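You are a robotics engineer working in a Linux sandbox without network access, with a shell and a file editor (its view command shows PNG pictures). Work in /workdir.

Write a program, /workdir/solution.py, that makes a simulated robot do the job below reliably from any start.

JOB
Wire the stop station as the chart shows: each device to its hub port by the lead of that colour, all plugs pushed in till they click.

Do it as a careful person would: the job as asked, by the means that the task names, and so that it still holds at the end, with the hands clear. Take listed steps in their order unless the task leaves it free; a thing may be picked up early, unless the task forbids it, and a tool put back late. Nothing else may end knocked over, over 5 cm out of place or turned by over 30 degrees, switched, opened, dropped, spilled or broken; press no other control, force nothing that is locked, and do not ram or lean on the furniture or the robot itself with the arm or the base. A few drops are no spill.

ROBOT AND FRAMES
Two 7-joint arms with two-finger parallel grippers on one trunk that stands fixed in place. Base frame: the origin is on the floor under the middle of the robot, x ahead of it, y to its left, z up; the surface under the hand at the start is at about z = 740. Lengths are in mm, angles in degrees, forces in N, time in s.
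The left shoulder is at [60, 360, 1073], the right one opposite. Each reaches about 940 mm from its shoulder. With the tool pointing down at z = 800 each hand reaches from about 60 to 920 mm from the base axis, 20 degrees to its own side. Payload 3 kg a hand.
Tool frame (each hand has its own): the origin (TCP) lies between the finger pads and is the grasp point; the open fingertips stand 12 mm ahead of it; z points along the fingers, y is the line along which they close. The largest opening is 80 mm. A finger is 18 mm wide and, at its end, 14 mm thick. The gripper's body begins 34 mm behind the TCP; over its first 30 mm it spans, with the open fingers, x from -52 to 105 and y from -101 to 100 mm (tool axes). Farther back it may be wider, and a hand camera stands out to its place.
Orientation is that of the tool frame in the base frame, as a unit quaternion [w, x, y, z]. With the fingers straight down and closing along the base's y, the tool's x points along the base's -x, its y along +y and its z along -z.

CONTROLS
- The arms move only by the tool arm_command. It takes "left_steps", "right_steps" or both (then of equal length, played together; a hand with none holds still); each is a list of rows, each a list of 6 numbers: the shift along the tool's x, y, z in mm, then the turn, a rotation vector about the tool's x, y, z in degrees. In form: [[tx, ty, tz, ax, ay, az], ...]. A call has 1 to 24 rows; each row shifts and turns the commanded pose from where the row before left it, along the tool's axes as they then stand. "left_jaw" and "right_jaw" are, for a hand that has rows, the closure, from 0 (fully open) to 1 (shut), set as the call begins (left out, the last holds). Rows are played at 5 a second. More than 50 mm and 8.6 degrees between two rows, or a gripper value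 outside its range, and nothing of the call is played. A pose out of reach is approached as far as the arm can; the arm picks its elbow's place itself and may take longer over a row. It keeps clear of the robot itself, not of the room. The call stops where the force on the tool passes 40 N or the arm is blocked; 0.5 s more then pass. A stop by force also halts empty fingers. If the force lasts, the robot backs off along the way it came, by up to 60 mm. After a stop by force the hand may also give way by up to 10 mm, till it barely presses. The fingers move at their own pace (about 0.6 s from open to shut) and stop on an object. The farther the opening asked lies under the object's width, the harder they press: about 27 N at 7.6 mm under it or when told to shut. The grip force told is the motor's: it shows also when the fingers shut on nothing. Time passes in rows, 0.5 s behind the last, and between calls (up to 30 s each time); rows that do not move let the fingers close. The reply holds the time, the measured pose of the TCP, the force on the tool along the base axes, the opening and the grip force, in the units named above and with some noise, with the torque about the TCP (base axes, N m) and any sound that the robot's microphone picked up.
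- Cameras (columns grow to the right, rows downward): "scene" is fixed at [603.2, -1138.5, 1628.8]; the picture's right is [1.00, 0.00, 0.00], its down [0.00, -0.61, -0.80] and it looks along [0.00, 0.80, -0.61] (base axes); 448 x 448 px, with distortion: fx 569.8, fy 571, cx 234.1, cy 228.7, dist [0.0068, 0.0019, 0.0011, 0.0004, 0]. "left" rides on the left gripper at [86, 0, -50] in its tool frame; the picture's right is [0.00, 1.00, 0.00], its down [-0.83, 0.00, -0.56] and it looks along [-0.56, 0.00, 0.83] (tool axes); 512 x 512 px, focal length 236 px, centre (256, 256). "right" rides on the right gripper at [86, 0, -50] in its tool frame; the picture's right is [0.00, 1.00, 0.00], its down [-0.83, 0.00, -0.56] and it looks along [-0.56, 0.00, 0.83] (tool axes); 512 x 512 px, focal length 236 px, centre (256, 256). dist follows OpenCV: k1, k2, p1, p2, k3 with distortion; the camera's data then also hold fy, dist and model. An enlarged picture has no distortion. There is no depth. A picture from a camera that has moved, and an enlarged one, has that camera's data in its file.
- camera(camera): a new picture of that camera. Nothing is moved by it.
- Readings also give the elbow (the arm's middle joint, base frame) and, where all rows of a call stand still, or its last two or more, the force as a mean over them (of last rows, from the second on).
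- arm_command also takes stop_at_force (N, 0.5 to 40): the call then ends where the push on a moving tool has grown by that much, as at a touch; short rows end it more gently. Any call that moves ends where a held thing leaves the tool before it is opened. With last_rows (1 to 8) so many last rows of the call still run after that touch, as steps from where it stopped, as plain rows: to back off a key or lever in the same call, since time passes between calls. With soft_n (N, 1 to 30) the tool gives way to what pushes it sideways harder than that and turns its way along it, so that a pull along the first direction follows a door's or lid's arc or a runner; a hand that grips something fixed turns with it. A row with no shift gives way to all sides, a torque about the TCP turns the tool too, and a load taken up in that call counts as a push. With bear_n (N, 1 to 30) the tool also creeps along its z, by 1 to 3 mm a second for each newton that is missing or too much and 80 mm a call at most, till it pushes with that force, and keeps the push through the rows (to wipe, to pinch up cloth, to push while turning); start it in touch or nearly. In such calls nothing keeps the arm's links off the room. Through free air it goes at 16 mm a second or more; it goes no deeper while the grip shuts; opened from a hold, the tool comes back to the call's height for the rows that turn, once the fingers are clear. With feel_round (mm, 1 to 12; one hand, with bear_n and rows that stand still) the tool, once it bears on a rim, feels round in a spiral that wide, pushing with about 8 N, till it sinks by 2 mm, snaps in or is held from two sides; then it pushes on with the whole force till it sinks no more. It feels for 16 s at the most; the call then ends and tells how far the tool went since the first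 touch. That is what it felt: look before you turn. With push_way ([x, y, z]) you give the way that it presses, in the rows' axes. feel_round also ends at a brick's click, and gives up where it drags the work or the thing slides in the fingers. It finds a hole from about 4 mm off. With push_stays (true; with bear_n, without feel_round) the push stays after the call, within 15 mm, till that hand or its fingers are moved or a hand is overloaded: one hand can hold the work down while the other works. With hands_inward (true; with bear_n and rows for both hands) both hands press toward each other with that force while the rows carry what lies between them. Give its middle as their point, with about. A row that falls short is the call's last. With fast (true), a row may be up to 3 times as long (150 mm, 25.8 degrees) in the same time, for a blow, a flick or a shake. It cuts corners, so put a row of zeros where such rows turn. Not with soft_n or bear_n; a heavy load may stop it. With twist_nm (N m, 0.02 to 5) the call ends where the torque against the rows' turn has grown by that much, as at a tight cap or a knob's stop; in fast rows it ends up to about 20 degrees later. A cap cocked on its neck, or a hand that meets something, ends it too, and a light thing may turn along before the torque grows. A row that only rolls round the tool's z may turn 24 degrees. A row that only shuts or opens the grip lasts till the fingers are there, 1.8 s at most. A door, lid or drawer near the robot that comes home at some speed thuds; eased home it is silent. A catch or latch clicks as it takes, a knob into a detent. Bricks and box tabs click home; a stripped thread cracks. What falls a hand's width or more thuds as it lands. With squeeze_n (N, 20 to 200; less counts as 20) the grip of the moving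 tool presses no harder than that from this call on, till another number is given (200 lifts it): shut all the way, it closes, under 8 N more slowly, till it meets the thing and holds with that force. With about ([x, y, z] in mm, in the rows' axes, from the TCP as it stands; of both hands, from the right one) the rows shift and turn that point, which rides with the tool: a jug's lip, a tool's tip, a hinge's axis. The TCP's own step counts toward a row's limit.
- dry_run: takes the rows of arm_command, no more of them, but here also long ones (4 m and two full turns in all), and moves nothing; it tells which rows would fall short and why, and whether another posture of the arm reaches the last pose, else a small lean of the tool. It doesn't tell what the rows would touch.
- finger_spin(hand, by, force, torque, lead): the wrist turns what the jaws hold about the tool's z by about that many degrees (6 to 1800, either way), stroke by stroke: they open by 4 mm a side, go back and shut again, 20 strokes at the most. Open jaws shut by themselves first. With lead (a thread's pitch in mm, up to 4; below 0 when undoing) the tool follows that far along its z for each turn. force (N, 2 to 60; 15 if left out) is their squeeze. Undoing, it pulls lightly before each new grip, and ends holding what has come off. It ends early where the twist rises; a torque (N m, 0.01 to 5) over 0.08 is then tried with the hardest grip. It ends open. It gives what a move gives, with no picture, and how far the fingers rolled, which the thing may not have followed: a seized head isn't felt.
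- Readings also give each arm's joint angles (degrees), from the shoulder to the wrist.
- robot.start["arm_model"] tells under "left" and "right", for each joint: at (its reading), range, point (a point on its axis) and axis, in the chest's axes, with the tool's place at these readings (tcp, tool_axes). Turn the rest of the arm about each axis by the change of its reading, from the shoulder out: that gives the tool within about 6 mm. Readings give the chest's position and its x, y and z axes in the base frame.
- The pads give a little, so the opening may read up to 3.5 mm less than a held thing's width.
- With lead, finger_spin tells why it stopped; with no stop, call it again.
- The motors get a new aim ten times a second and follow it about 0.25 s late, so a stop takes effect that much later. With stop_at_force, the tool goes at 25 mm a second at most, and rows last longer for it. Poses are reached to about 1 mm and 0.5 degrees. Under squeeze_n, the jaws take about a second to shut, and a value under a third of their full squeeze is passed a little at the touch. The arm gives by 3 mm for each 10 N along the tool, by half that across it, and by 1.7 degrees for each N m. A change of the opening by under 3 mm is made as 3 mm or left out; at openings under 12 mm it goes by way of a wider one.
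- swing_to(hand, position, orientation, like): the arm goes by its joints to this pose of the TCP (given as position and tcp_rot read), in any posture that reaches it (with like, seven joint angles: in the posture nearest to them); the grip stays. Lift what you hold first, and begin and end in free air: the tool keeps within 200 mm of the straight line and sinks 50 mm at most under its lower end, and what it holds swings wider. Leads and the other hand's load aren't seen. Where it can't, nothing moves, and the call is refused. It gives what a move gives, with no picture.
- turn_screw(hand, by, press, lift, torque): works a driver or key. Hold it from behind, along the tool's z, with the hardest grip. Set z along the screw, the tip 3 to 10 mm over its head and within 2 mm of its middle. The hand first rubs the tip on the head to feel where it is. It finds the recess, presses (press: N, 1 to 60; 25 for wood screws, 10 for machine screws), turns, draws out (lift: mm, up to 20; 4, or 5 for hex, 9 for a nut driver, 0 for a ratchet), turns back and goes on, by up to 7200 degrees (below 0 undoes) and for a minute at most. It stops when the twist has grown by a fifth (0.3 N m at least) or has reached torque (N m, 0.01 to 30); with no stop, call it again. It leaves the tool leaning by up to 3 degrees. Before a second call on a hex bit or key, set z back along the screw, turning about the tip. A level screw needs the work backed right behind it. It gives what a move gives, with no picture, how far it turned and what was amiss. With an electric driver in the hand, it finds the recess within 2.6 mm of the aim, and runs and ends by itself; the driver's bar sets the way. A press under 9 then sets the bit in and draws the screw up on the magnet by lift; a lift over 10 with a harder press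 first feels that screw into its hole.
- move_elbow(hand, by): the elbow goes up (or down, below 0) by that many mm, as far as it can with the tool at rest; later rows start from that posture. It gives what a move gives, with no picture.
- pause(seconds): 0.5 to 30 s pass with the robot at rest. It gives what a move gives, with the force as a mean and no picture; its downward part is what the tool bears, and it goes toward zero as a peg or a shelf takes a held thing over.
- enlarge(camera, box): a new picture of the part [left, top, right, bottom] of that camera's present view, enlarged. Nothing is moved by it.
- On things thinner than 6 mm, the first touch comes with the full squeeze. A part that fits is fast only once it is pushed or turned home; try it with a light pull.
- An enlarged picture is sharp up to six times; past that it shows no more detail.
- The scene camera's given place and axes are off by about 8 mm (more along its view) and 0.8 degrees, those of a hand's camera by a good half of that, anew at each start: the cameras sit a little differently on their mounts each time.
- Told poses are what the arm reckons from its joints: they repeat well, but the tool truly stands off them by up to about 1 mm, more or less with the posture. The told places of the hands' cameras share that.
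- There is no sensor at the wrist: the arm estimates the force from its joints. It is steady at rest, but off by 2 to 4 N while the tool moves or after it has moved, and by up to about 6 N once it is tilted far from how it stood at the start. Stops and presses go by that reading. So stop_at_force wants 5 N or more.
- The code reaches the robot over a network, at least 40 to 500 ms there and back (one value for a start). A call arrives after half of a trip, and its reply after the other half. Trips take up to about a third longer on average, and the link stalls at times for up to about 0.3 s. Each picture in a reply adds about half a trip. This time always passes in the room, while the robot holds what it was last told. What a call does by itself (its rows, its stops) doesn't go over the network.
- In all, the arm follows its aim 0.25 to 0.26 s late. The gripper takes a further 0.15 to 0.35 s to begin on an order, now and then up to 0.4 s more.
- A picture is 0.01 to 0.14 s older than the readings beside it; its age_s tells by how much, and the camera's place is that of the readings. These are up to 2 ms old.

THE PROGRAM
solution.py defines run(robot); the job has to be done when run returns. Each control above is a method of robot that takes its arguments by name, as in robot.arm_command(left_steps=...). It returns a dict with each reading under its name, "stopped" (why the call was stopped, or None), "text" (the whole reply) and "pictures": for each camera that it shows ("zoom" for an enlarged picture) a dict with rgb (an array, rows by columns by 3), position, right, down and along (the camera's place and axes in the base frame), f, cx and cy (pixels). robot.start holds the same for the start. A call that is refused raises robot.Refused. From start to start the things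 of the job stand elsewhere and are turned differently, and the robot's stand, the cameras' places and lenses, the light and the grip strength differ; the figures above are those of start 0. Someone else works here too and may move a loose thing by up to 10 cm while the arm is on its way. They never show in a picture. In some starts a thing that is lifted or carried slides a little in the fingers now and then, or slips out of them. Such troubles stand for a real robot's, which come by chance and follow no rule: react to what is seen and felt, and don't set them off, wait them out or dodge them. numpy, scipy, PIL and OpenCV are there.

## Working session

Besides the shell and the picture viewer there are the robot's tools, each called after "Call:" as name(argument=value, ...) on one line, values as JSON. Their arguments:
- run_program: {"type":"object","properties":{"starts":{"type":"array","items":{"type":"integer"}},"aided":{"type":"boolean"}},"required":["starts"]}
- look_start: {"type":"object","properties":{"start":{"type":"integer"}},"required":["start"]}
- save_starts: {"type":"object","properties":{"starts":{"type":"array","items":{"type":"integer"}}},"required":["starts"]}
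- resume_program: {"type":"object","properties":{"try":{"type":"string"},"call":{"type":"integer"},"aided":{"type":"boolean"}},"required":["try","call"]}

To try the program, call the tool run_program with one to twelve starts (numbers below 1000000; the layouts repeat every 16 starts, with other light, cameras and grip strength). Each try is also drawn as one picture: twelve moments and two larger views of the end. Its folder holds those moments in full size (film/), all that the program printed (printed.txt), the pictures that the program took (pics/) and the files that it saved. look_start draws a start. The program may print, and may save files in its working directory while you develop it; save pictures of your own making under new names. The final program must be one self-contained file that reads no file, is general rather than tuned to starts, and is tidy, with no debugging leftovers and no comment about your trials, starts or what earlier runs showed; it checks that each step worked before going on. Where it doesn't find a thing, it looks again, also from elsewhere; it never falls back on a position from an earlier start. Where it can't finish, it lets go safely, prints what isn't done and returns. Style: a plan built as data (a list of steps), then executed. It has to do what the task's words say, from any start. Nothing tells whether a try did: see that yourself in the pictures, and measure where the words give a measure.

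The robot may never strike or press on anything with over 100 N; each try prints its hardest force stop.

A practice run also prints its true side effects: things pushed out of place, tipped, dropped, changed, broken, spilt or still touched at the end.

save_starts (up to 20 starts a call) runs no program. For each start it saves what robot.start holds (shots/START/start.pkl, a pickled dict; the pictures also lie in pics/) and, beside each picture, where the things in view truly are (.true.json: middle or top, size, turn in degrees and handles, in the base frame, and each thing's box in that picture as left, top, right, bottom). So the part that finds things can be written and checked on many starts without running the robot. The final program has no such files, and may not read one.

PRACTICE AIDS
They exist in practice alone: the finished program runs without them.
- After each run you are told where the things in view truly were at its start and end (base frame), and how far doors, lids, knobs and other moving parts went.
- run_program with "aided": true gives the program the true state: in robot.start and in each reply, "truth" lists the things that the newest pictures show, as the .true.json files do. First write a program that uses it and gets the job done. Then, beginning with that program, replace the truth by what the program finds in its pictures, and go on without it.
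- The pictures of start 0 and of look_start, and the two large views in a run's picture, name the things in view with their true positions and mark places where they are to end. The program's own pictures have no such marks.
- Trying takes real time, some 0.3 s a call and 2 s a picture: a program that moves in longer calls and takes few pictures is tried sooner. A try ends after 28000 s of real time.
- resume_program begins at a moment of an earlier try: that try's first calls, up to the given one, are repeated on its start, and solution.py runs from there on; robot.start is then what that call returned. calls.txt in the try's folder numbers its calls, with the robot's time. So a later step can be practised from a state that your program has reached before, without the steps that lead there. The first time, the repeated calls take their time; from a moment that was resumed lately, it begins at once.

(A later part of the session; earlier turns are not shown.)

```bash
cd /workdir && ls && wc -l src/*.py && cat build.sh && cat src/p6_job.py
```

```text
__pycache__
a1.py
build.sh
cal.pkl
core.py
e10.py
e11.py
e12.py
e13.py
e14.py
e2.py
e29.py
e3.py
e30.py
e31.py
e32.py
e33.py
e35.py
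e36.py
e4.py
e5.py
e6.py
e7.py
e8.py
e9.py
e_common.py
ed.py
exp.sh
first.pkl
h0.py
h1.py
hang.pkl
hold.pkl
hold_old.pkl
kin.py
lg.py
lib0.py
lib1.py
mkhang.py
mkhold.py
o1.txt
o2.txt
old
pics
r_0.35_28.pkl
r_0.35_55.pkl
runs
sh.py
shots
show.py
sm.py
solution.py
src
st.py
start0
t1.py
t10.py
t11.py
t12.py
t13.py
t14.py
t15.py
t16.py
t17.py
t18.py
t19.py
t2.py
t20.py
t21.py
t22.py
t23.py
t24.py
t25.py
t26.py
t27.py
t28.py
t29.py
t3.py
t30.py
t31.py
t32.py
t33.py
t34.py
t35.py
t36.py
t37.py
t38.py
t39.py
t4.py
t40.py
t41.py
t42.py
t43.py
t44.py
t45.py
t5.py
t6.py
t7.py
t8.py
t9.py
top.py
tr.sh
tv.py
util.py
v
   87 src/dev.py
  172 src/p0_head.py
  122 src/p1_rail.py
  115 src/p2_chart.py
  175 src/p3_leads.py
  265 src/p4_station.py
  119 src/p5_arms.py
  399 src/p6_job.py
 1454 total
#!/bin/bash
cd /workdir
cat src/p[0-9]_*.py > core.py
if [ "$1" = final ]; then grep -v '^ *NOTE(' core.py > solution.py; else cat core.py src/dev.py > solution.py; fi
python3 -m py_compile solution.py


# ---------------------------------------------------------------- the job

class Job:
    """The steps of the plan, and what they have found out so far."""

    def __init__(self, robot):
        self.arms = Arms(robot)
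        self.station = self.label_texts = None
        self.wires = []
        self.wire = self.way = None         # the lead in work, and how it is taken from the table
        self.holding = {}                   # by hand: the radius of the part of it that the hand has
        self.tried = []                     # where leads have been taken before
        self.failures = 0                   # since the last lead was plugged in

    def open_wires(self):
        return [wire for wire in self.wires if wire not in self.station.wired]

    def look_with_both(self, x, y, apart, z, yaw=0, pitch=0, roll=0):
        self.arms.rise(TABLE + 150)
        self.arms.move({hand: hand_pose([x, y + side * apart, z], side * yaw, pitch, side * roll)
                        for hand, side in SIDE.items()}, dict.fromkeys(HANDS, WIDE_OPEN))
        return [self.arms.look(hand) for hand in HANDS]

    def overview(self, face, middle):
        back, aside, height = OVERVIEWS[self.failures % len(OVERVIEWS)]
        views = self.look_with_both(face - back, middle + aside, 220, TABLE + height)
        self.arms.put_elbows_out()
        return views

    def survey(self):
        """Finds the sockets, the table's edge and the cameras' true mounts."""
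        views = self.overview(*STRAIGHT_AHEAD)
        labels = find_rail(views)
        face, middle = labels[:, 0].mean(), labels[[0, -1], 1].mean()
        for back, apart, height, *angles in SURVEY_POSES:
            views += self.look_with_both(face - back, middle, apart, TABLE + height, *angles)
        self.arms.mounts, labels = calibrate(views, labels, {hand: self.arms.pose(hand).of(PADS) for hand in HANDS})
        self.label_texts = [label_writing(views, *label) for label in zip(labels, LABEL_SIZES, 2 - IS_PORT)]
        edge = find_edge(self.overview(face, middle), face)
        self.station = Station(labels - np.outer(LABEL_RISE, [0, 0, 1]), edge)
        NOTE(self.station.face, self.station.sockets[4], edge)

    def read_chart(self):
        """Reads the chart from enlarged pictures, till two readings agree."""
        face, readings = self.station.face, []
        for back, apart in ((140, 150), (190, 165), (110, 230)):
            for view in self.look_with_both(face - back, self.station.middle / 2, apart, TABLE + 340, 0, 48):
                try:
                    close = self.arms.look(view.hand, chart_box(view, find_bars(view, face)))
                    wires = read_rows(close, find_bars(close, face), self.label_texts)
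                except Trouble as trouble:
                    NOTE(trouble)
                    continue
                if wires in readings:
                    self.wires = wires
                    NOTE(wires)
                    return
                readings.append(wires)
        raise Trouble("the chart cannot be read")

    def planners(self, maps, colours):
        """A planner for each of these leads, from the map that shows it best."""
        leads = {colour: max((m.lead(colour) for m in maps), key=Lead.clearness) for colour in colours}
        covered = {colour: np.concatenate([m.covered(colour) for m in maps]) for colour in COLOURS}
        filled = {colour: np.concatenate([covered[colour], lead.points()]) for colour, lead in leads.items()}
        return {colour: Planner(self.arms, self.station, lead, covered[colour],
                                np.concatenate([filled.get(c, covered[c]) for c in COLOURS if c != colour]))
                for colour, lead in leads.items()}

    def scan(self):
        station = self.station
        maps = [TableMap(view, station, [station.edge - 90, view.place[1] - 480],
                         [station.face + 60, view.place[1] + 480], 1.5)
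                for view in self.overview(station.face, station.middle)]
        return self.planners(maps, [wire.colour for wire in self.open_wires()])

    def close_look(self, hand, place):
        return TableMap(self.arms.look(hand), self.station, place - 140, place + 140, 1.0)

    def choose_lead(self):
        """Chooses a lead that lies free, and whose bow will lie over little of the others."""
        if self.holding:
            return
        self.wire, wires, options = None, self.open_wires(), []
        planners, tried = self.scan(), point_tree(self.tried)
        for wire in wires:
            planner = planners[wire.colour]
            covering = sum(planners[other.colour].covered_by(wire) - planner.covered_by(other) for other in wires)
            order = 3 * min(planner.lead.buried, 4) + 8 * covering
            options += [(way.cost + order + 2 * len(tried.query_ball_point(way.grip.place[:2], 20)), wire, way)
                        for way in planner.ways()]
            NOTE("", wire.colour, "%.1f" % order, cheapest(planner.ways()))
        if not options:
            raise Trouble("no lead lies where it can be taken")
        _, self.wire, self.way = min(options, key=lambda option: option[0])
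        NOTE("", "WAY", self.wire.colour, self.way, planners)
        self.tried.append(self.way.grip.place[:2])

    def waiting_pose(self, hand, *other_ys):
        """Where a hand is out of the way of the other one, which works at these places across the table."""
        y = max([SIDE[hand] * y + 420 for y in other_ys] + [240])
        return hand_pose([self.station.face - 260, SIDE[hand] * y, TABLE + 260])

    def plug_grip(self, close):
        """The grip on the chosen plug as a close look shows it."""
        colour, chosen = self.wire.colour, self.way.plug
        planner = self.planners([close], [colour])[colour]
        NOTE("", chosen, *planner.lead.plugs)
        way = cheapest(way for plug in planner.lead.plugs for way in planner.by_plug(plug, self.way.hand)
                       if np.linalg.norm(plug.place - chosen.place) < 20 and abs(wrap(plug.yaw - chosen.yaw)) < 25)
        return way and way.grip

    def cord_grip(self, close):
        """The grip on the chosen piece of cord as a close look shows it."""
        offsets = close.covered(self.wire.colour) - self.way.grip.place[:2]
        offsets = offsets[np.linalg.norm(offsets, axis=1) < 10]
        return self.way.grip.moved(*offsets.mean(0), 0) if len(offsets) > 25 else None

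    def take_lead(self):
        """Looks at the chosen part of the lead from close by, and takes it as it lies then."""
        if self.holding:
            return
        arms, hand, grip = self.arms, self.way.hand, self.way.grip
        radius, opening, refine = ((CORD_RADIUS, CORD_OPENING, self.cord_grip) if self.way.tail
                                   else (PLUG_RADIUS, PLUG_OPENING, self.plug_grip))
        hover = arms.within_reach(hand, grip.moved(*(-85 * grip.axes[:, 2] * [0.5, 0.5, 1])))
        arms.move({hand: [hover.moved(0, 0, 45), hover],
                   OTHER[hand]: 2 * [self.waiting_pose(OTHER[hand], hover.place[1], 0)]}, {hand: opening})
        grip = refine(self.close_look(hand, grip.place[:2]))
        if not grip:
            raise Trouble(f"the {self.wire.colour} lead does not lie as it did")
        arms.lower(hand, grip)
        self.close_on(hand, radius)

    def close_on(self, hand, radius):
        self.arms.set_opening(hand, SHUT)
        if not self.arms.holds(hand, radius):
            raise Trouble(f"the {self.wire.colour} lead was missed")
        self.holding[hand] = radius

    def check_held(self):
        if not all(self.arms.holds(*held) for held in self.holding.items()):
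            raise Trouble(f"the {self.wire.colour} lead has slipped out")

    def hanging_pose(self, hand, height):
        """The pose of a hand from which the lower plug hangs at this height."""
        place = self.station.hanging_place(height)
        if self.holding[hand] == CORD_RADIUS:
            return hand_pose(place + CORD_HANG * [np.sign(self.way.tail), 1, 1] + DOWN * abs(self.way.tail))
        yaw = -SIDE[hand] * 50 * (self.failures % 3)
        return plug_pose(place[:2] + turned(PLUG_HANG[:2], yaw), height + PLUG_HANG[2], yaw)

    def hoist(self):
        """Lifts the lead straight up till it is off the table, and brings it between the hands."""
        if len(self.holding) > 1:
            return
        arms, (hand,) = self.arms, self.holding
        here, top = arms.pose(hand), self.hanging_pose(hand, CATCH_HEIGHT)
        if here.place[2] < top.place[2] - 130:
            start = here.moved(*(-30 * here.axes[:, 2]))
            clear = start.moved(-shortfall(self.station.face - start.place[0], 150), 0, 0)
            heights = np.linspace(start.place[2], top.place[2] - 50, 4)[1:]
            arms.move({hand: [start] + [arms.within_reach(hand, clear.at_height(z)) for z in heights]}, pace=22.0)
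            self.check_held()
        arms.move({hand: top}, pace=16.0)
        self.check_held()

    def plug_at_rest(self, hand, place, nose, looks):
        """The hanging plug's middle and its nose's way, once so many looks at uneven times agree."""
        sightings = []
        for seconds in 6 * (0.5, 0.9, 1.3):
            found = find_hanging(self.arms.look(hand, HANGING_BOX), self.wire.colour, self.station.edge, place, nose)
            sightings = (sightings + [found])[-looks:] if found else []
            if len(sightings) == looks and np.ptp(sightings, axis=0)[0].max() < 3:
                return np.mean(sightings, axis=0)
            self.arms.call("pause", seconds=seconds)
            self.check_held()
        raise Trouble(f"the hanging {self.wire.colour} plug is not seen at rest")

    def catch_plug(self):
        """Takes the hanging plug with the free hand, which stops on its way to look at it."""
        if len(self.holding) > 1:
            return
        arms, (holder,) = self.arms, self.holding
        hand, place, nose = OTHER[holder], self.station.hanging_place(), DOWN
        arms.move({hand: catch_pose(hand, place, back=130)}, {hand: WIDE_OPEN})
        arms.call("pause", seconds=7)
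        for back, looks in CATCH_LOOKS:
            arms.move({hand: catch_pose(hand, place, nose, back)}, pace=15.0)
            place, nose = self.plug_at_rest(hand, place, nose, looks)
        arms.move({hand: catch_pose(hand, place, nose)}, pace=12.0)
        self.close_on(hand, PLUG_RADIUS)

    def put_cord_down(self):
        """A hand that has the lead by its cord lowers its end beside the other hand and lets go."""
        for hand in [hand for hand, radius in self.holding.items() if radius == CORD_RADIUS]:
            arms, tail = self.arms, abs(self.way.tail)
            aside = SIDE[hand] * min(165, 0.72 * (CORD_LENGTH - tail))
            low = hand_pose(at_height(arms.pose(OTHER[hand]).place[:2] + [0, aside], TABLE + max(105, tail - 20)))
            arms.move({hand: [low.at_height((low.place[2] + arms.pose(hand).place[2]) / 2), low]}, pace=25.0)
            self.check_held()
            del self.holding[hand]
            arms.command({hand: np.zeros((6, 6))}, {hand: WIDE_OPEN})
            arms.move({hand: [low.moved(0, 0, 150), self.waiting_pose(hand, 0)]}, pace=25.0)

    def door_pose(self, hand, back=0.0, up=0.0, hold=USUAL_HOLD):
        """The hand with its plug's nose just before its socket, rolled toward its shoulder if that is far."""
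        x, y, z = self.station.sockets[self.wire.socket(hand)]
        for roll in range(0, 29, 2):
            seated = plug_pose([x - NUT_FRONT, y], z, 0, -SIDE[hand] * roll, hold)
            if self.arms.spare_reach(hand, seated) > 18:
                break
        return seated.moved(NUT_FRONT - PLUG_HALF - 6 - back, 0, up)

    def standby_pose(self, hand):
        """Where a hand keeps its plug while the other one works at its socket."""
        span = np.ptp(self.station.sockets[[self.wire.device, self.wire.port], 1])
        return self.door_pose(hand, 25, 45).moved(0, SIDE[hand] * max(0, HANDS_APART + 15 - span), 0)

    def carry_to_rail(self):
        """Brings the hands before the sockets. The upper one starts, to draw the cord clear of the other's camera."""
        arms, first = self.arms, self.wire.hand_at(self.wire.device)
        goals = {first: self.door_pose(first, 15, 45), OTHER[first]: self.standby_pose(OTHER[first])}
        heights = {hand: 0.45 * arms.pose(hand).place[2] + 0.55 * (TABLE + 170) for hand in HANDS}
        sides = {hand: plug_pose((self.station.face - 130, side * 140), heights[hand]) for hand, side in SIDE.items()}
        upper = max(HANDS, key=heights.get)
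        arms.move({upper: sides[upper]}, pace=25.0)
        arms.move({hand: [sides[hand], goals[hand]] for hand in HANDS}, pace=25.0, stop_at_force=20)
        self.measured_hold(OTHER[first])

    def measured_hold(self, hand, droop=0.0):
        """How the plug sits in the hand. One that could not be pushed in so is given up, to be taken anew."""
        self.check_held()
        socket, hold = self.wire.socket(hand), find_hold(self.arms.look(hand, PLUG_BOX), self.arms.pose(hand), droop)
        housing_top = self.station.sockets[socket, 2] + HOUSING_RISE[socket]
        if not hold or self.door_pose(hand, hold=hold).of(BROW)[2] < housing_top - 1:
            del self.holding[hand]
            raise Trouble(f"a {self.wire.colour} plug sits badly in the fingers")
        return hold

    def plug_in(self, socket):
        """Sets the plug straight before its socket, feels it in and pushes till it clicks."""
        arms, hand, hold, droop = self.arms, self.wire.hand_at(socket), USUAL_HOLD, 0.0
        for push, spiral in PUSHES:
            arms.move({hand: self.door_pose(hand, 15, 8, hold)}, pace=20.0)
            hold = self.measured_hold(hand, droop)
            door = self.door_pose(hand, hold=hold)
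            arms.move({hand: [door.moved(-8, 0, 0), door]}, pace=8.0)
            self.check_held()
            reply = arms.command({hand: np.zeros((4, 6))}, bear_n=push, feel_round=spiral,
                                 push_way=door.axes[0].tolist())
            NOTE(arms.pose(hand).place - door.place)
            if "snap" in reply.get("heard", ""):
                self.wire.seats[hand] = arms.pose(hand)
                del self.holding[hand]
                arms.let_go(hand)
                return
            ahead, _, up = arms.pose(hand).place - door.place
            if ahead > 9:       # it has jammed askew, by about a degree for each mm that the hand has risen
                droop += up
            arms.move({hand: arms.pose(hand).moved(-25, 0, 0)}, pace=8.0)
        raise Trouble(f"the {self.wire.colour} plug does not click in")

    def plug_into_device(self):
        self.plug_in(self.wire.device)
        hand = self.wire.hand_at(self.wire.device)
        self.arms.move({hand: self.waiting_pose(hand, self.station.sockets[self.wire.port, 1])})

    def plug_into_hub(self):
        self.arms.move({self.wire.hand_at(self.wire.port): self.door_pose(self.wire.hand_at(self.wire.port), 15, 40)})
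        self.plug_in(self.wire.port)
        self.station.wired.append(self.wire)
        self.wire, self.way, self.failures = None, None, 0

    def inspect(self):
        """Looks that all plugs which were pushed in still stand in their sockets."""
        station = self.station
        unseen = list(product(station.wired, HANDS))
        for back, apart, height, *angles in INSPECTIONS:
            views = self.look_with_both(station.face - back, station.middle, apart, TABLE + height, *angles)
            unseen = [(wire, hand) for wire, hand in unseen
                      if not any(shows_plug(view, station.sockets[wire.socket(hand)], wire.colour) for view in views)]
            if not unseen:
                return
        self.wire = unseen[0][0]
        self.wire.seats = {hand: seat for hand, seat in self.wire.seats.items() if (self.wire, hand) not in unseen}
        station.wired.remove(self.wire)
        raise Trouble(f"a {self.wire.colour} plug has come out")

    def keep_one_hold(self):
        """Frees and clears away the hands but for one, which has the lead or is to pull its plug out."""
        arms = self.arms
        held = [(hand, radius) for hand, radius in self.holding.items() if arms.holds(hand, radius)]
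        held.sort(key=lambda hold: arms.pose(hold[0]).place[2])
        seated = list(self.wire.seats if self.wire else [])
        self.holding = {} if seated else dict(held[-1:])
        for hand in set(HANDS) - set(self.holding):
            pose = arms.pose(hand)
            with suppress(Trouble):
                if pose.place[0] > self.station.face - 80 and pose.place[2] < TABLE + 120:
                    arms.move({hand: pose.moved(-25, 0, 0)}, pace=8.0)
                if arms.holds(hand, PLUG_RADIUS) or pose.place[2] < TABLE + 190:
                    arms.let_go(hand)
        for hand in {*seated, *self.holding}:
            ys = [0, arms.pose(hand).place[1], self.station.sockets[self.wire.socket(hand), 1]]
            arms.move({OTHER[hand]: [arms.pose(OTHER[hand]).moved(0, 20 * SIDE[OTHER[hand]], 50),
                                     self.waiting_pose(OTHER[hand], *ys)]})

    def pull_out(self):
        """Pulls out a plug whose lead has come loose at its other end, so that it can be hung up again."""
        arms = self.arms
        if self.wire and self.wire.seats:
            (hand, seat), = self.wire.seats.items()
            arms.move({hand: seat.moved(*(-70 * seat.axes[:, 2]))}, {hand: PLUG_OPENING - 3})
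            arms.lower(hand, seat.moved(-3, 0, 0))
            self.close_on(hand, PLUG_RADIUS)
            self.wire.seats = {}
            arms.move({hand: seat.moved(-35, 0, 0)}, pace=4.0)

    def lay_down(self):
        """Lays a held lead down along the table."""
        for hand in list(self.holding):
            self.hoist()
            touching = self.hanging_pose(hand, TABLE + 20)
            aside = SIDE[hand] * 0.65 * (touching.place[2] - TABLE)
            end = Pose(self.station.hanging_place(TABLE + 40) + [30, aside, 0], touching.axes)
            self.holding.clear()
            self.arms.move({hand: [touching, end.at_height(0.5 * (touching.place[2] + TABLE)), end]}, pace=16.0)
            self.arms.let_go(hand)

    def start_afresh(self):
        """After every fourth failure the lead is laid down, to be taken anew."""
        if self.failures % 4 == 0:
            self.lay_down()

    def clear_hands(self):
        if not self.holding:
            self.arms.rise(TABLE + 200)

    def all_wired(self):
        return not self.open_wires()


# ---------------------------------------------------------------- the plan

@dataclass
class Stage:
    """Steps that are gone through till a goal is reached, or till they have failed so often in a row."""
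    goal: str
    steps: list
    reached: callable
    patience: int


PLAN = [
    Stage("finding the sockets", [Job.survey], lambda job: job.station, 3),
    Stage("reading the chart", [Job.read_chart], lambda job: job.wires, 2),
    Stage("plugging in the leads", [Job.choose_lead, Job.take_lead, Job.hoist, Job.catch_plug, Job.put_cord_down,
                                    Job.hoist, Job.catch_plug, Job.carry_to_rail, Job.plug_into_device,
                                    Job.plug_into_hub, Job.inspect], Job.all_wired, 15),
]
RECOVERY = [Job.keep_one_hold, Job.pull_out, Job.start_afresh, Job.clear_hands]
GIVING_UP = [Job.lay_down, Job.clear_hands]
MOST_ROUNDS = 60
BAD_PICTURE = (ValueError, IndexError, cv2.error)       # what the fitting raises where a picture shows nothing of use


def attempt(job, steps):
    """Goes through the steps till one fails, and tells whether all of them worked."""
    try:
        for step in steps:
            NOTE(step.__name__)
            step(job)
    except (Trouble, *BAD_PICTURE) as trouble:
        NOTE("TROUBLE", step.__name__, trouble, job.arms.look("left") and job.arms.look("right") and "")
        print(f"Trouble: {trouble}.")
        return False
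    return True


def run(robot):
    job = Job(robot)
    for stage in PLAN:
        job.failures = 0
        for _ in range(MOST_ROUNDS):
            if stage.reached(job) or job.failures >= stage.patience:
                break
            if not attempt(job, stage.steps):
                job.failures += 1
                for step in RECOVERY:
                    attempt(job, [step])
        if not stage.reached(job):
            for step in GIVING_UP:
                attempt(job, [step])
            print(f"Not done: {stage.goal}.", *(f"The {wire.colour} lead is not in." for wire in job.open_wires()))
            return
    print("All leads are plugged in as the chart shows.")
```

```bash
cd /workdir && cat src/p4_station.py && cat t45.py
```

```text
# ---------------------------------------------------------------- poses and room

@dataclass
class Pose:
    place: np.ndarray
    axes: np.ndarray

    def moved(self, *shift):
        return Pose(self.place + np.array(shift, float), self.axes)

    def at_height(self, z):
        return Pose(at_height(self.place[:2], z), self.axes)

    def lean(self):
        """The shortest turn, as a vector in degrees, that brings fingers from straight down to these."""
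        x, y, z = self.axes[:, 2]
        return np.array([y, -x, 0]) * np.degrees(np.arccos(np.clip(-z, -1, 1))) / max(np.hypot(x, y), 1e-9)

    def yaw(self):
        return bearing(Rotation.from_rotvec(-self.lean(), degrees=True).apply(-self.axes[:, 0]))

    def of(self, points):
        return self.place + points @ self.axes.T


def hand_pose(place, yaw=0.0, pitch=0.0, roll=0.0):
    """Fingers down and camera behind, then turned, rolled and leant back."""
    turn = Rotation.from_euler("ZXY", [yaw, roll, -pitch], degrees=True).as_matrix()
    return Pose(np.array(place, float), turn * [-1, 1, -1])


def hold_of(place, tilt=0.0, yaw=0.0):
    """A plug's pose in the tool's frame, from where it sits ahead, left and up, and how its nose is raised."""
    level = hand_pose(place, 0, PITCH).axes.T
    return Pose(level @ place, level @ Rotation.from_euler("ZY", [yaw, -tilt], degrees=True).as_matrix())


USUAL_HOLD = hold_of(PLUG_IN_HAND)


def plug_pose(xy, z, yaw=0.0, roll=0.0, hold=USUAL_HOLD):
    """The pose of a hand whose plug lies level and has its middle there."""
    axes = Rotation.from_euler("ZX", [yaw, roll], degrees=True).as_matrix() @ hold.axes.T
    return Pose(at_height(xy, z) - axes @ hold.place, axes)


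def catch_pose(hand, place, nose=DOWN, back=0.0):
    """The pose of a hand that takes a plug which hangs there, slanted with it as far as there is room."""
    yaw = SIDE[hand] * CATCH_YAW
    outward, aside = turned(nose[:2], -yaw)
    slants = np.clip(np.degrees([np.arctan2(-outward, -nose[2]), np.arcsin(aside)]), *CATCH_SLANTS)
    axes = Rotation.from_euler("ZYZ", [yaw, 90 + slants[0], slants[1]], degrees=True).as_matrix() @ USUAL_HOLD.axes.T
    return Pose(place - axes @ USUAL_HOLD.place + at_height(back * heading(yaw), 0), axes)


class PlugFit:
    """Matches a plug's edges to a picture. A fit is its shift, its tilt and its yaw from an expected pose."""

    def __init__(self, view, frame):
        self.view, self.frame, self.image = view, frame, cv2.GaussianBlur(np.sqrt(view.rgb), (0, 0), 1.3)

    def in_space(self, fits):
        noses = Rotation.from_euler("ZY", fits[..., [4, 3]] * [1, -1], degrees=True).apply([1, 0, 0])
        return self.frame.of(fits[..., :3]), noses @ self.frame.axes.T

    def steps(self, fits, edges, image, width):
        """For each fit, by how much an image differs from just inside to just outside these edges."""
        along, radius, angle, lean = edge_points(edges).T[..., None]
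        middles, noses = (part[:, None] for part in self.in_space(np.atleast_2d(fits)))
        aside = np.cross(noses, self.view.place - middles)
        aside /= np.linalg.norm(aside, axis=-1, keepdims=True)
        outward = np.cos(angle) * np.cross(aside, noses) + np.sin(angle) * aside
        edge, across = middles + along * noses + radius * outward, width * (outward + lean * noses)
        return self.view.sample(edge - across, image)[0] - self.view.sample(edge + across, image)[0]

    def match(self, fits, edges, width):
        contrast = np.linalg.norm(self.steps(fits, edges, self.image, width), axis=-1)
        return (contrast / (contrast + 0.5)).mean(1)

    def search(self, score, spans, widths):
        """The best fit within these spans: of many tries, ever fewer are refined, with ever narrower edges."""
        sight = (self.frame.place - self.view.place) @ self.frame.axes
        aside = np.cross(sight, [1, 0, 0])
        ways = np.array([sight, aside, np.cross(aside, sight)])
        ways /= np.linalg.norm(ways, axis=1, keepdims=True)
        strides = np.diag([4.5, 0.8, 1.4, 4.5, 3.5]) @ block_diag(ways, np.eye(2))
        fits, chance = (2 * qmc.Sobol(5, scramble=False).random_base2(15) - 1) * spans, np.random.default_rng(0)
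        scores = np.concatenate([score(part, widths[0]) for part in np.split(fits, 16)])
        for width, kept in zip(widths, (150, 40, 10, 3)):
            fits = fits[np.argsort(-scores)[:kept]]
            for _ in range(3):
                shifts = chance.normal(0, width, (kept, 1600 // kept, 5)) @ strides
                tries = np.concatenate([fits[:, None], fits[:, None] + shifts], axis=1)
                rated = score(tries.reshape(-1, 5), width).reshape(kept, -1)
                fits, scores = tries[np.arange(kept), rated.argmax(1)], rated.max(1)
        return fits[scores.argmax()]


def oddness(fits, usual):
    """Grows slowly as fits lie farther from the expected pose than is usual."""
    return np.log1p((fits / usual) ** 2).sum(-1)


@cache
def edge_points(edges):
    points = []
    for first, last, radius, start, end, lean in edges:
        count = round(np.hypot(last - first, np.radians(end - start) * radius) / 1.5) + 1
        points += [(along, radius, side * angle, lean) for side in (1, -1) for along, angle
                   in zip(np.linspace(first, last, count), np.radians(np.linspace(start, end, count)))]
    return np.array(points)


def find_hold(view, pose, droop):
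    """How the plug sits in the hand, its nose lower by `droop` than it looks; None where it is not found."""
    fitter = PlugFit(view, Pose(pose.of(USUAL_HOLD.place), pose.axes @ USUAL_HOLD.axes))

    def score(fits, width):
        return (0.65 * fitter.match(fits, HELD_EDGES, width) + 0.35 * fitter.match(fits, RIM_EDGES, width)
                - 0.012 * oddness(fits, (3, 1, 2, 5, 2)))

    fit = fitter.search(score, (12, 1, 10, 50, 0), (0.5, 0.3, 0.2, 0.2))
    match = fitter.match(fit, HELD_EDGES, 0.2)[0]
    NOTE("", "HOLD", fit + [*PLUG_IN_HAND, 0, 0], 100 * match)
    return hold_of(PLUG_IN_HAND + fit[:3], fit[3] - droop, fit[4]) if match > HELD_MATCH else None


def find_hanging(view, colour, edge, near, nose):
    """The middle and the nose's way of the plug that hangs about there; None where it is not found."""
    rays = view.rays(np.moveaxis(np.indices(view.rgb.shape[:2])[::-1], 0, -1))
    on_table = view.place[0] + rays[..., 0] * (TABLE - view.place[2]) / rays[..., 2] > edge + 3
    ratio = cv2.GaussianBlur((view.rgb + 2) / (np.median(view.rgb[on_table], axis=0) + 2), (0, 0), 1.5)
    if colour == "white":
        share = (0.09 - np.abs(ratio[..., 0] / ratio[..., 2] - WHITE_WARMTH)) / 0.04 * (ratio.min(-1) > 0.5) * on_table
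    else:
        share = colour_shares(ratio)[colour] / 0.25
    share = cv2.GaussianBlur(np.clip(share, 0, 1).astype(np.float32), (0, 0), 3)
    fitter = PlugFit(view, Pose(near, Rotation.align_vectors([nose], [[1, 0, 0]])[0].as_matrix()))

    def score(fits, width):
        coloured = fitter.steps(fits, BODY_EDGES, share, 3 * width).mean(1)
        return fitter.match(fits, HANGING_EDGES, width) + 0.4 * coloured - 0.02 * oddness(fits, (15, 25, 25, 12, 12))

    fit = fitter.search(score, (45, 60, 60, 40, 40), (1.5, 0.8, 0.4, 0.25))
    NOTE("", "FIT", fitter.in_space(fit), 100 * score(fit, 0.25)[0], 100 * fitter.match(fit, HANGING_EDGES, 0.25)[0])
    return fitter.in_space(fit) if score(fit, 0.25)[0] > HANGING_MATCH else None


@dataclass
class Station:
    sockets: np.ndarray
    edge: float                                     # x of the table's front edge
    wired: list = field(default_factory=list)

    @property
    def face(self):
        return self.sockets[:, 0].mean()

    @property
    def middle(self):
        return self.sockets[[0, -1], 1].mean()

    def hanging_place(self, height=CATCH_HEIGHT):
        return np.array([self.face - CATCH_BACK, 0, height])

    def beside(self, y, margin):
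        return (y < self.sockets[0, 1] + margin) & (y > self.sockets[-1, 1] - margin)

    def hides(self, camera, cells):
        share = (self.face - camera[0]) / np.maximum(cells[..., 0] - camera[0], 1e-6)
        hit = camera + share[..., None] * (cells - camera)
        return (share < 1) & (hit[..., 2] > TABLE + 18) & self.beside(hit[..., 1], 70)

    def depth_under(self, points, wires=None, margin=25.0):
        """How deep points lie under the bows of plugged leads; below 0 in front of them."""
        points = np.atleast_2d(points)
        depth = np.full(len(points), -1000.0)
        for wire in self.wired if wires is None else wires:
            ends = self.sockets[[wire.device, wire.port], 1]
            half = np.ptp(ends) / 2
            aside = np.maximum(np.abs(points[:, 1] - ends.mean()) - margin, 0) / half
            bow = 70 + (np.sqrt(max((CORD_LENGTH / 2) ** 2 - half ** 2, 900)) - 25) * (1 - aside ** 1.5)
            depth = np.maximum(depth, np.where(aside < 1, points[:, 0] - self.face + bow, -1000))
        return depth

    def room_for(self, pose):
        """How far a low hand stays from the rail, the plugs in it and the raised parts of their cords."""
        balls, radii = pose.of(HAND_BALLS[:, :3]), HAND_BALLS[:, 3]
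        room = np.where(self.beside(balls[:, 1], 100), self.face - balls[:, 0] - radii, 1000).min()
        for wire, (back, sag) in product(self.wired, ((15, 0), (40, 0), (65, 5), (90, 15))):
            points = self.sockets[[wire.device, wire.port]] - [back, 0, sag]
            room = min(room, (np.linalg.norm(balls - points[:, None], axis=-1) - radii).min() - PLUG_RADIUS)
        return room


# ---------------------------------------------------------------- choosing a way

@dataclass
class Way:
    """The pose in which a hand takes a lead from the table, by a plug or by the cord behind it."""
    cost: float
    hand: str
    grip: Pose
    plug: Plug
    tail: float = 0.0           # the length of cord to that plug; below 0 where the plug lies behind the hand


def cheapest(ways):
    return min(filter(None, ways), key=lambda way: way.cost, default=None)


def shortfall(value, enough):
    return np.maximum(0, enough - value)


class Planner:
    """Finds how a hand can get hold of one loose lead."""

    def __init__(self, arms, station, lead, own, clutter):
        self.arms, self.station, self.lead, self.own, self.others = arms, station, lead, own, point_tree(clutter)

    def finger_room(self, grip, opening):
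        """How far fingers that straddle this lead stay from the rest of it and from other leads."""
        place, yaw = grip.place[:2], grip.yaw()
        feet = place + turned(np.array(list(product((-4, 4), np.linspace(-1, 1, 5) * (opening / 2 + 8)))), yaw)
        rooms = [self.others.query(feet)[0]]
        for points, band, radius in ((self.lead.points(), opening / 2 - 3, 4), (self.own, opening / 2 + 6, 0)):
            beside = points[np.abs((points - place) @ heading(yaw + 90)) > band]
            rooms.append(point_tree(beside).query(feet)[0] - radius)
        return np.min(rooms) - 6

    def rated(self, way, opening):
        """The way with the cost of its hazards added, if the hand can get there at all."""
        station, hand, grip = self.station, way.hand, way.grip
        reach = min(self.arms.spare_reach(hand, pose) for pose in (grip, grip.moved(0, 0, 80)))
        if reach < 3 or grip.place[0] < station.edge + 5:
            return None
        room, fingers = station.room_for(grip), self.finger_room(grip, opening)
        way.cost += (0.3 * shortfall(fingers, 8) + 0.03 * shortfall(reach, 50) + 0.1 * shortfall(room, 20)
                     + 0.02 * shortfall(-station.depth_under(grip.place[:2])[0], 0)
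                     + 0.005 * abs(self.arms.wrist_turn(hand, grip)[1]))
        return way if room > 5 and fingers > 0 else None

    def by_plug(self, plug, hand):
        for twist in (0, 7, -7, 14, -14):
            grip = plug_pose(plug.place, TABLE + PLUG_RADIUS, plug.yaw + twist)
            yield self.rated(Way(0.1 * abs(twist) + 6 * shortfall(plug.score, 0.8), hand, grip, plug), PLUG_OPENING)

    def by_cord(self, plug, hand):
        for index, side in product(range(6, len(plug.cord) - 2, 2), (1, -1)):
            tail, yaw = index * CORD_STEP, bearing(side * (plug.cord[index - 2] - plug.cord[index + 2]))
            if tail <= LONGEST_TAIL:
                grip = hand_pose(at_height(plug.cord[index], CORD_GRIP), yaw)
                yield self.rated(Way(3.2 + (tail / 110) ** 2, hand, grip, plug, side * tail), CORD_OPENING)

    def ways(self):
        return [way for plug, hand in product(self.lead.plugs, HANDS)
                for way in (*self.by_plug(plug, hand), *self.by_cord(plug, hand)) if way]

    def covered_by(self, wire):
        """How much of this lead that wire would lie over, once it is in."""
        depths = self.station.depth_under(self.lead.points(), [wire])
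        return np.clip(depths / 30, 0, 1).mean() if len(depths) else 0.5
exec(open('t44.py').read().split("if __name__")[0])
from itertools import permutations
runs=['033.%d'%s for s in (48,49,50,51,52,53,54,55)]+['034.56','033.57','034.58','033.59','033.60','034.61','033.62','034.63']
if not os.path.exists('first.pkl'):
    out={}
    for run in runs:
        n,st,views,wired=next(scans(run)); job=mk(st,views,wired); P=job.scan()
        out[run]=(st.sockets,st.edge,{c:(p.lead.points(),p.lead.buried,getattr(cheapest(p.ways()),'cost',99)) for c,p in P.items()})
    pickle.dump(out,open('first.pkl','wb'))
for run,(sk,edge,D) in pickle.load(open('first.pkl','rb')).items():
    st=Station(sk,edge)
    def cov(w,before): return np.clip(st.depth_under(D[w.colour][0],before)/30,0,1).mean()
    f=lambda c:c**3
    old={w.colour:3*min(D[w.colour][1],4)+D[w.colour][2]+8*sum(cov(o,[w])-cov(w,[o]) for o in W) for w in W}
    best={w.colour:min(((sum(f(cov(o,[w,*p[:i]])) for i,o in enumerate(p)),p) for p in permutations([o for o in W if o is not w])),key=lambda x:x[0]) for w in W}
    new={c:3*min(D[c][1],4)+D[c][2]+float(sys.argv[1])*best[c][0] for c in best}
    c=min(new,key=new.get); w=[x for x in W if x.colour==c][0]; p=best[c][1]
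    print(run,int(run[4:])%16,'old',min(old,key=old.get)[0],'new',c[0],' '.join('%s%.2f'%(o.colour[0],cov(o,[w,*p[:i]])) for i,o in enumerate(p)),'|',' '.join('%s:%.2f/b%d/%.0f'%(k[0],best[k][0],D[k][1],D[k][2]) for k in best))
```

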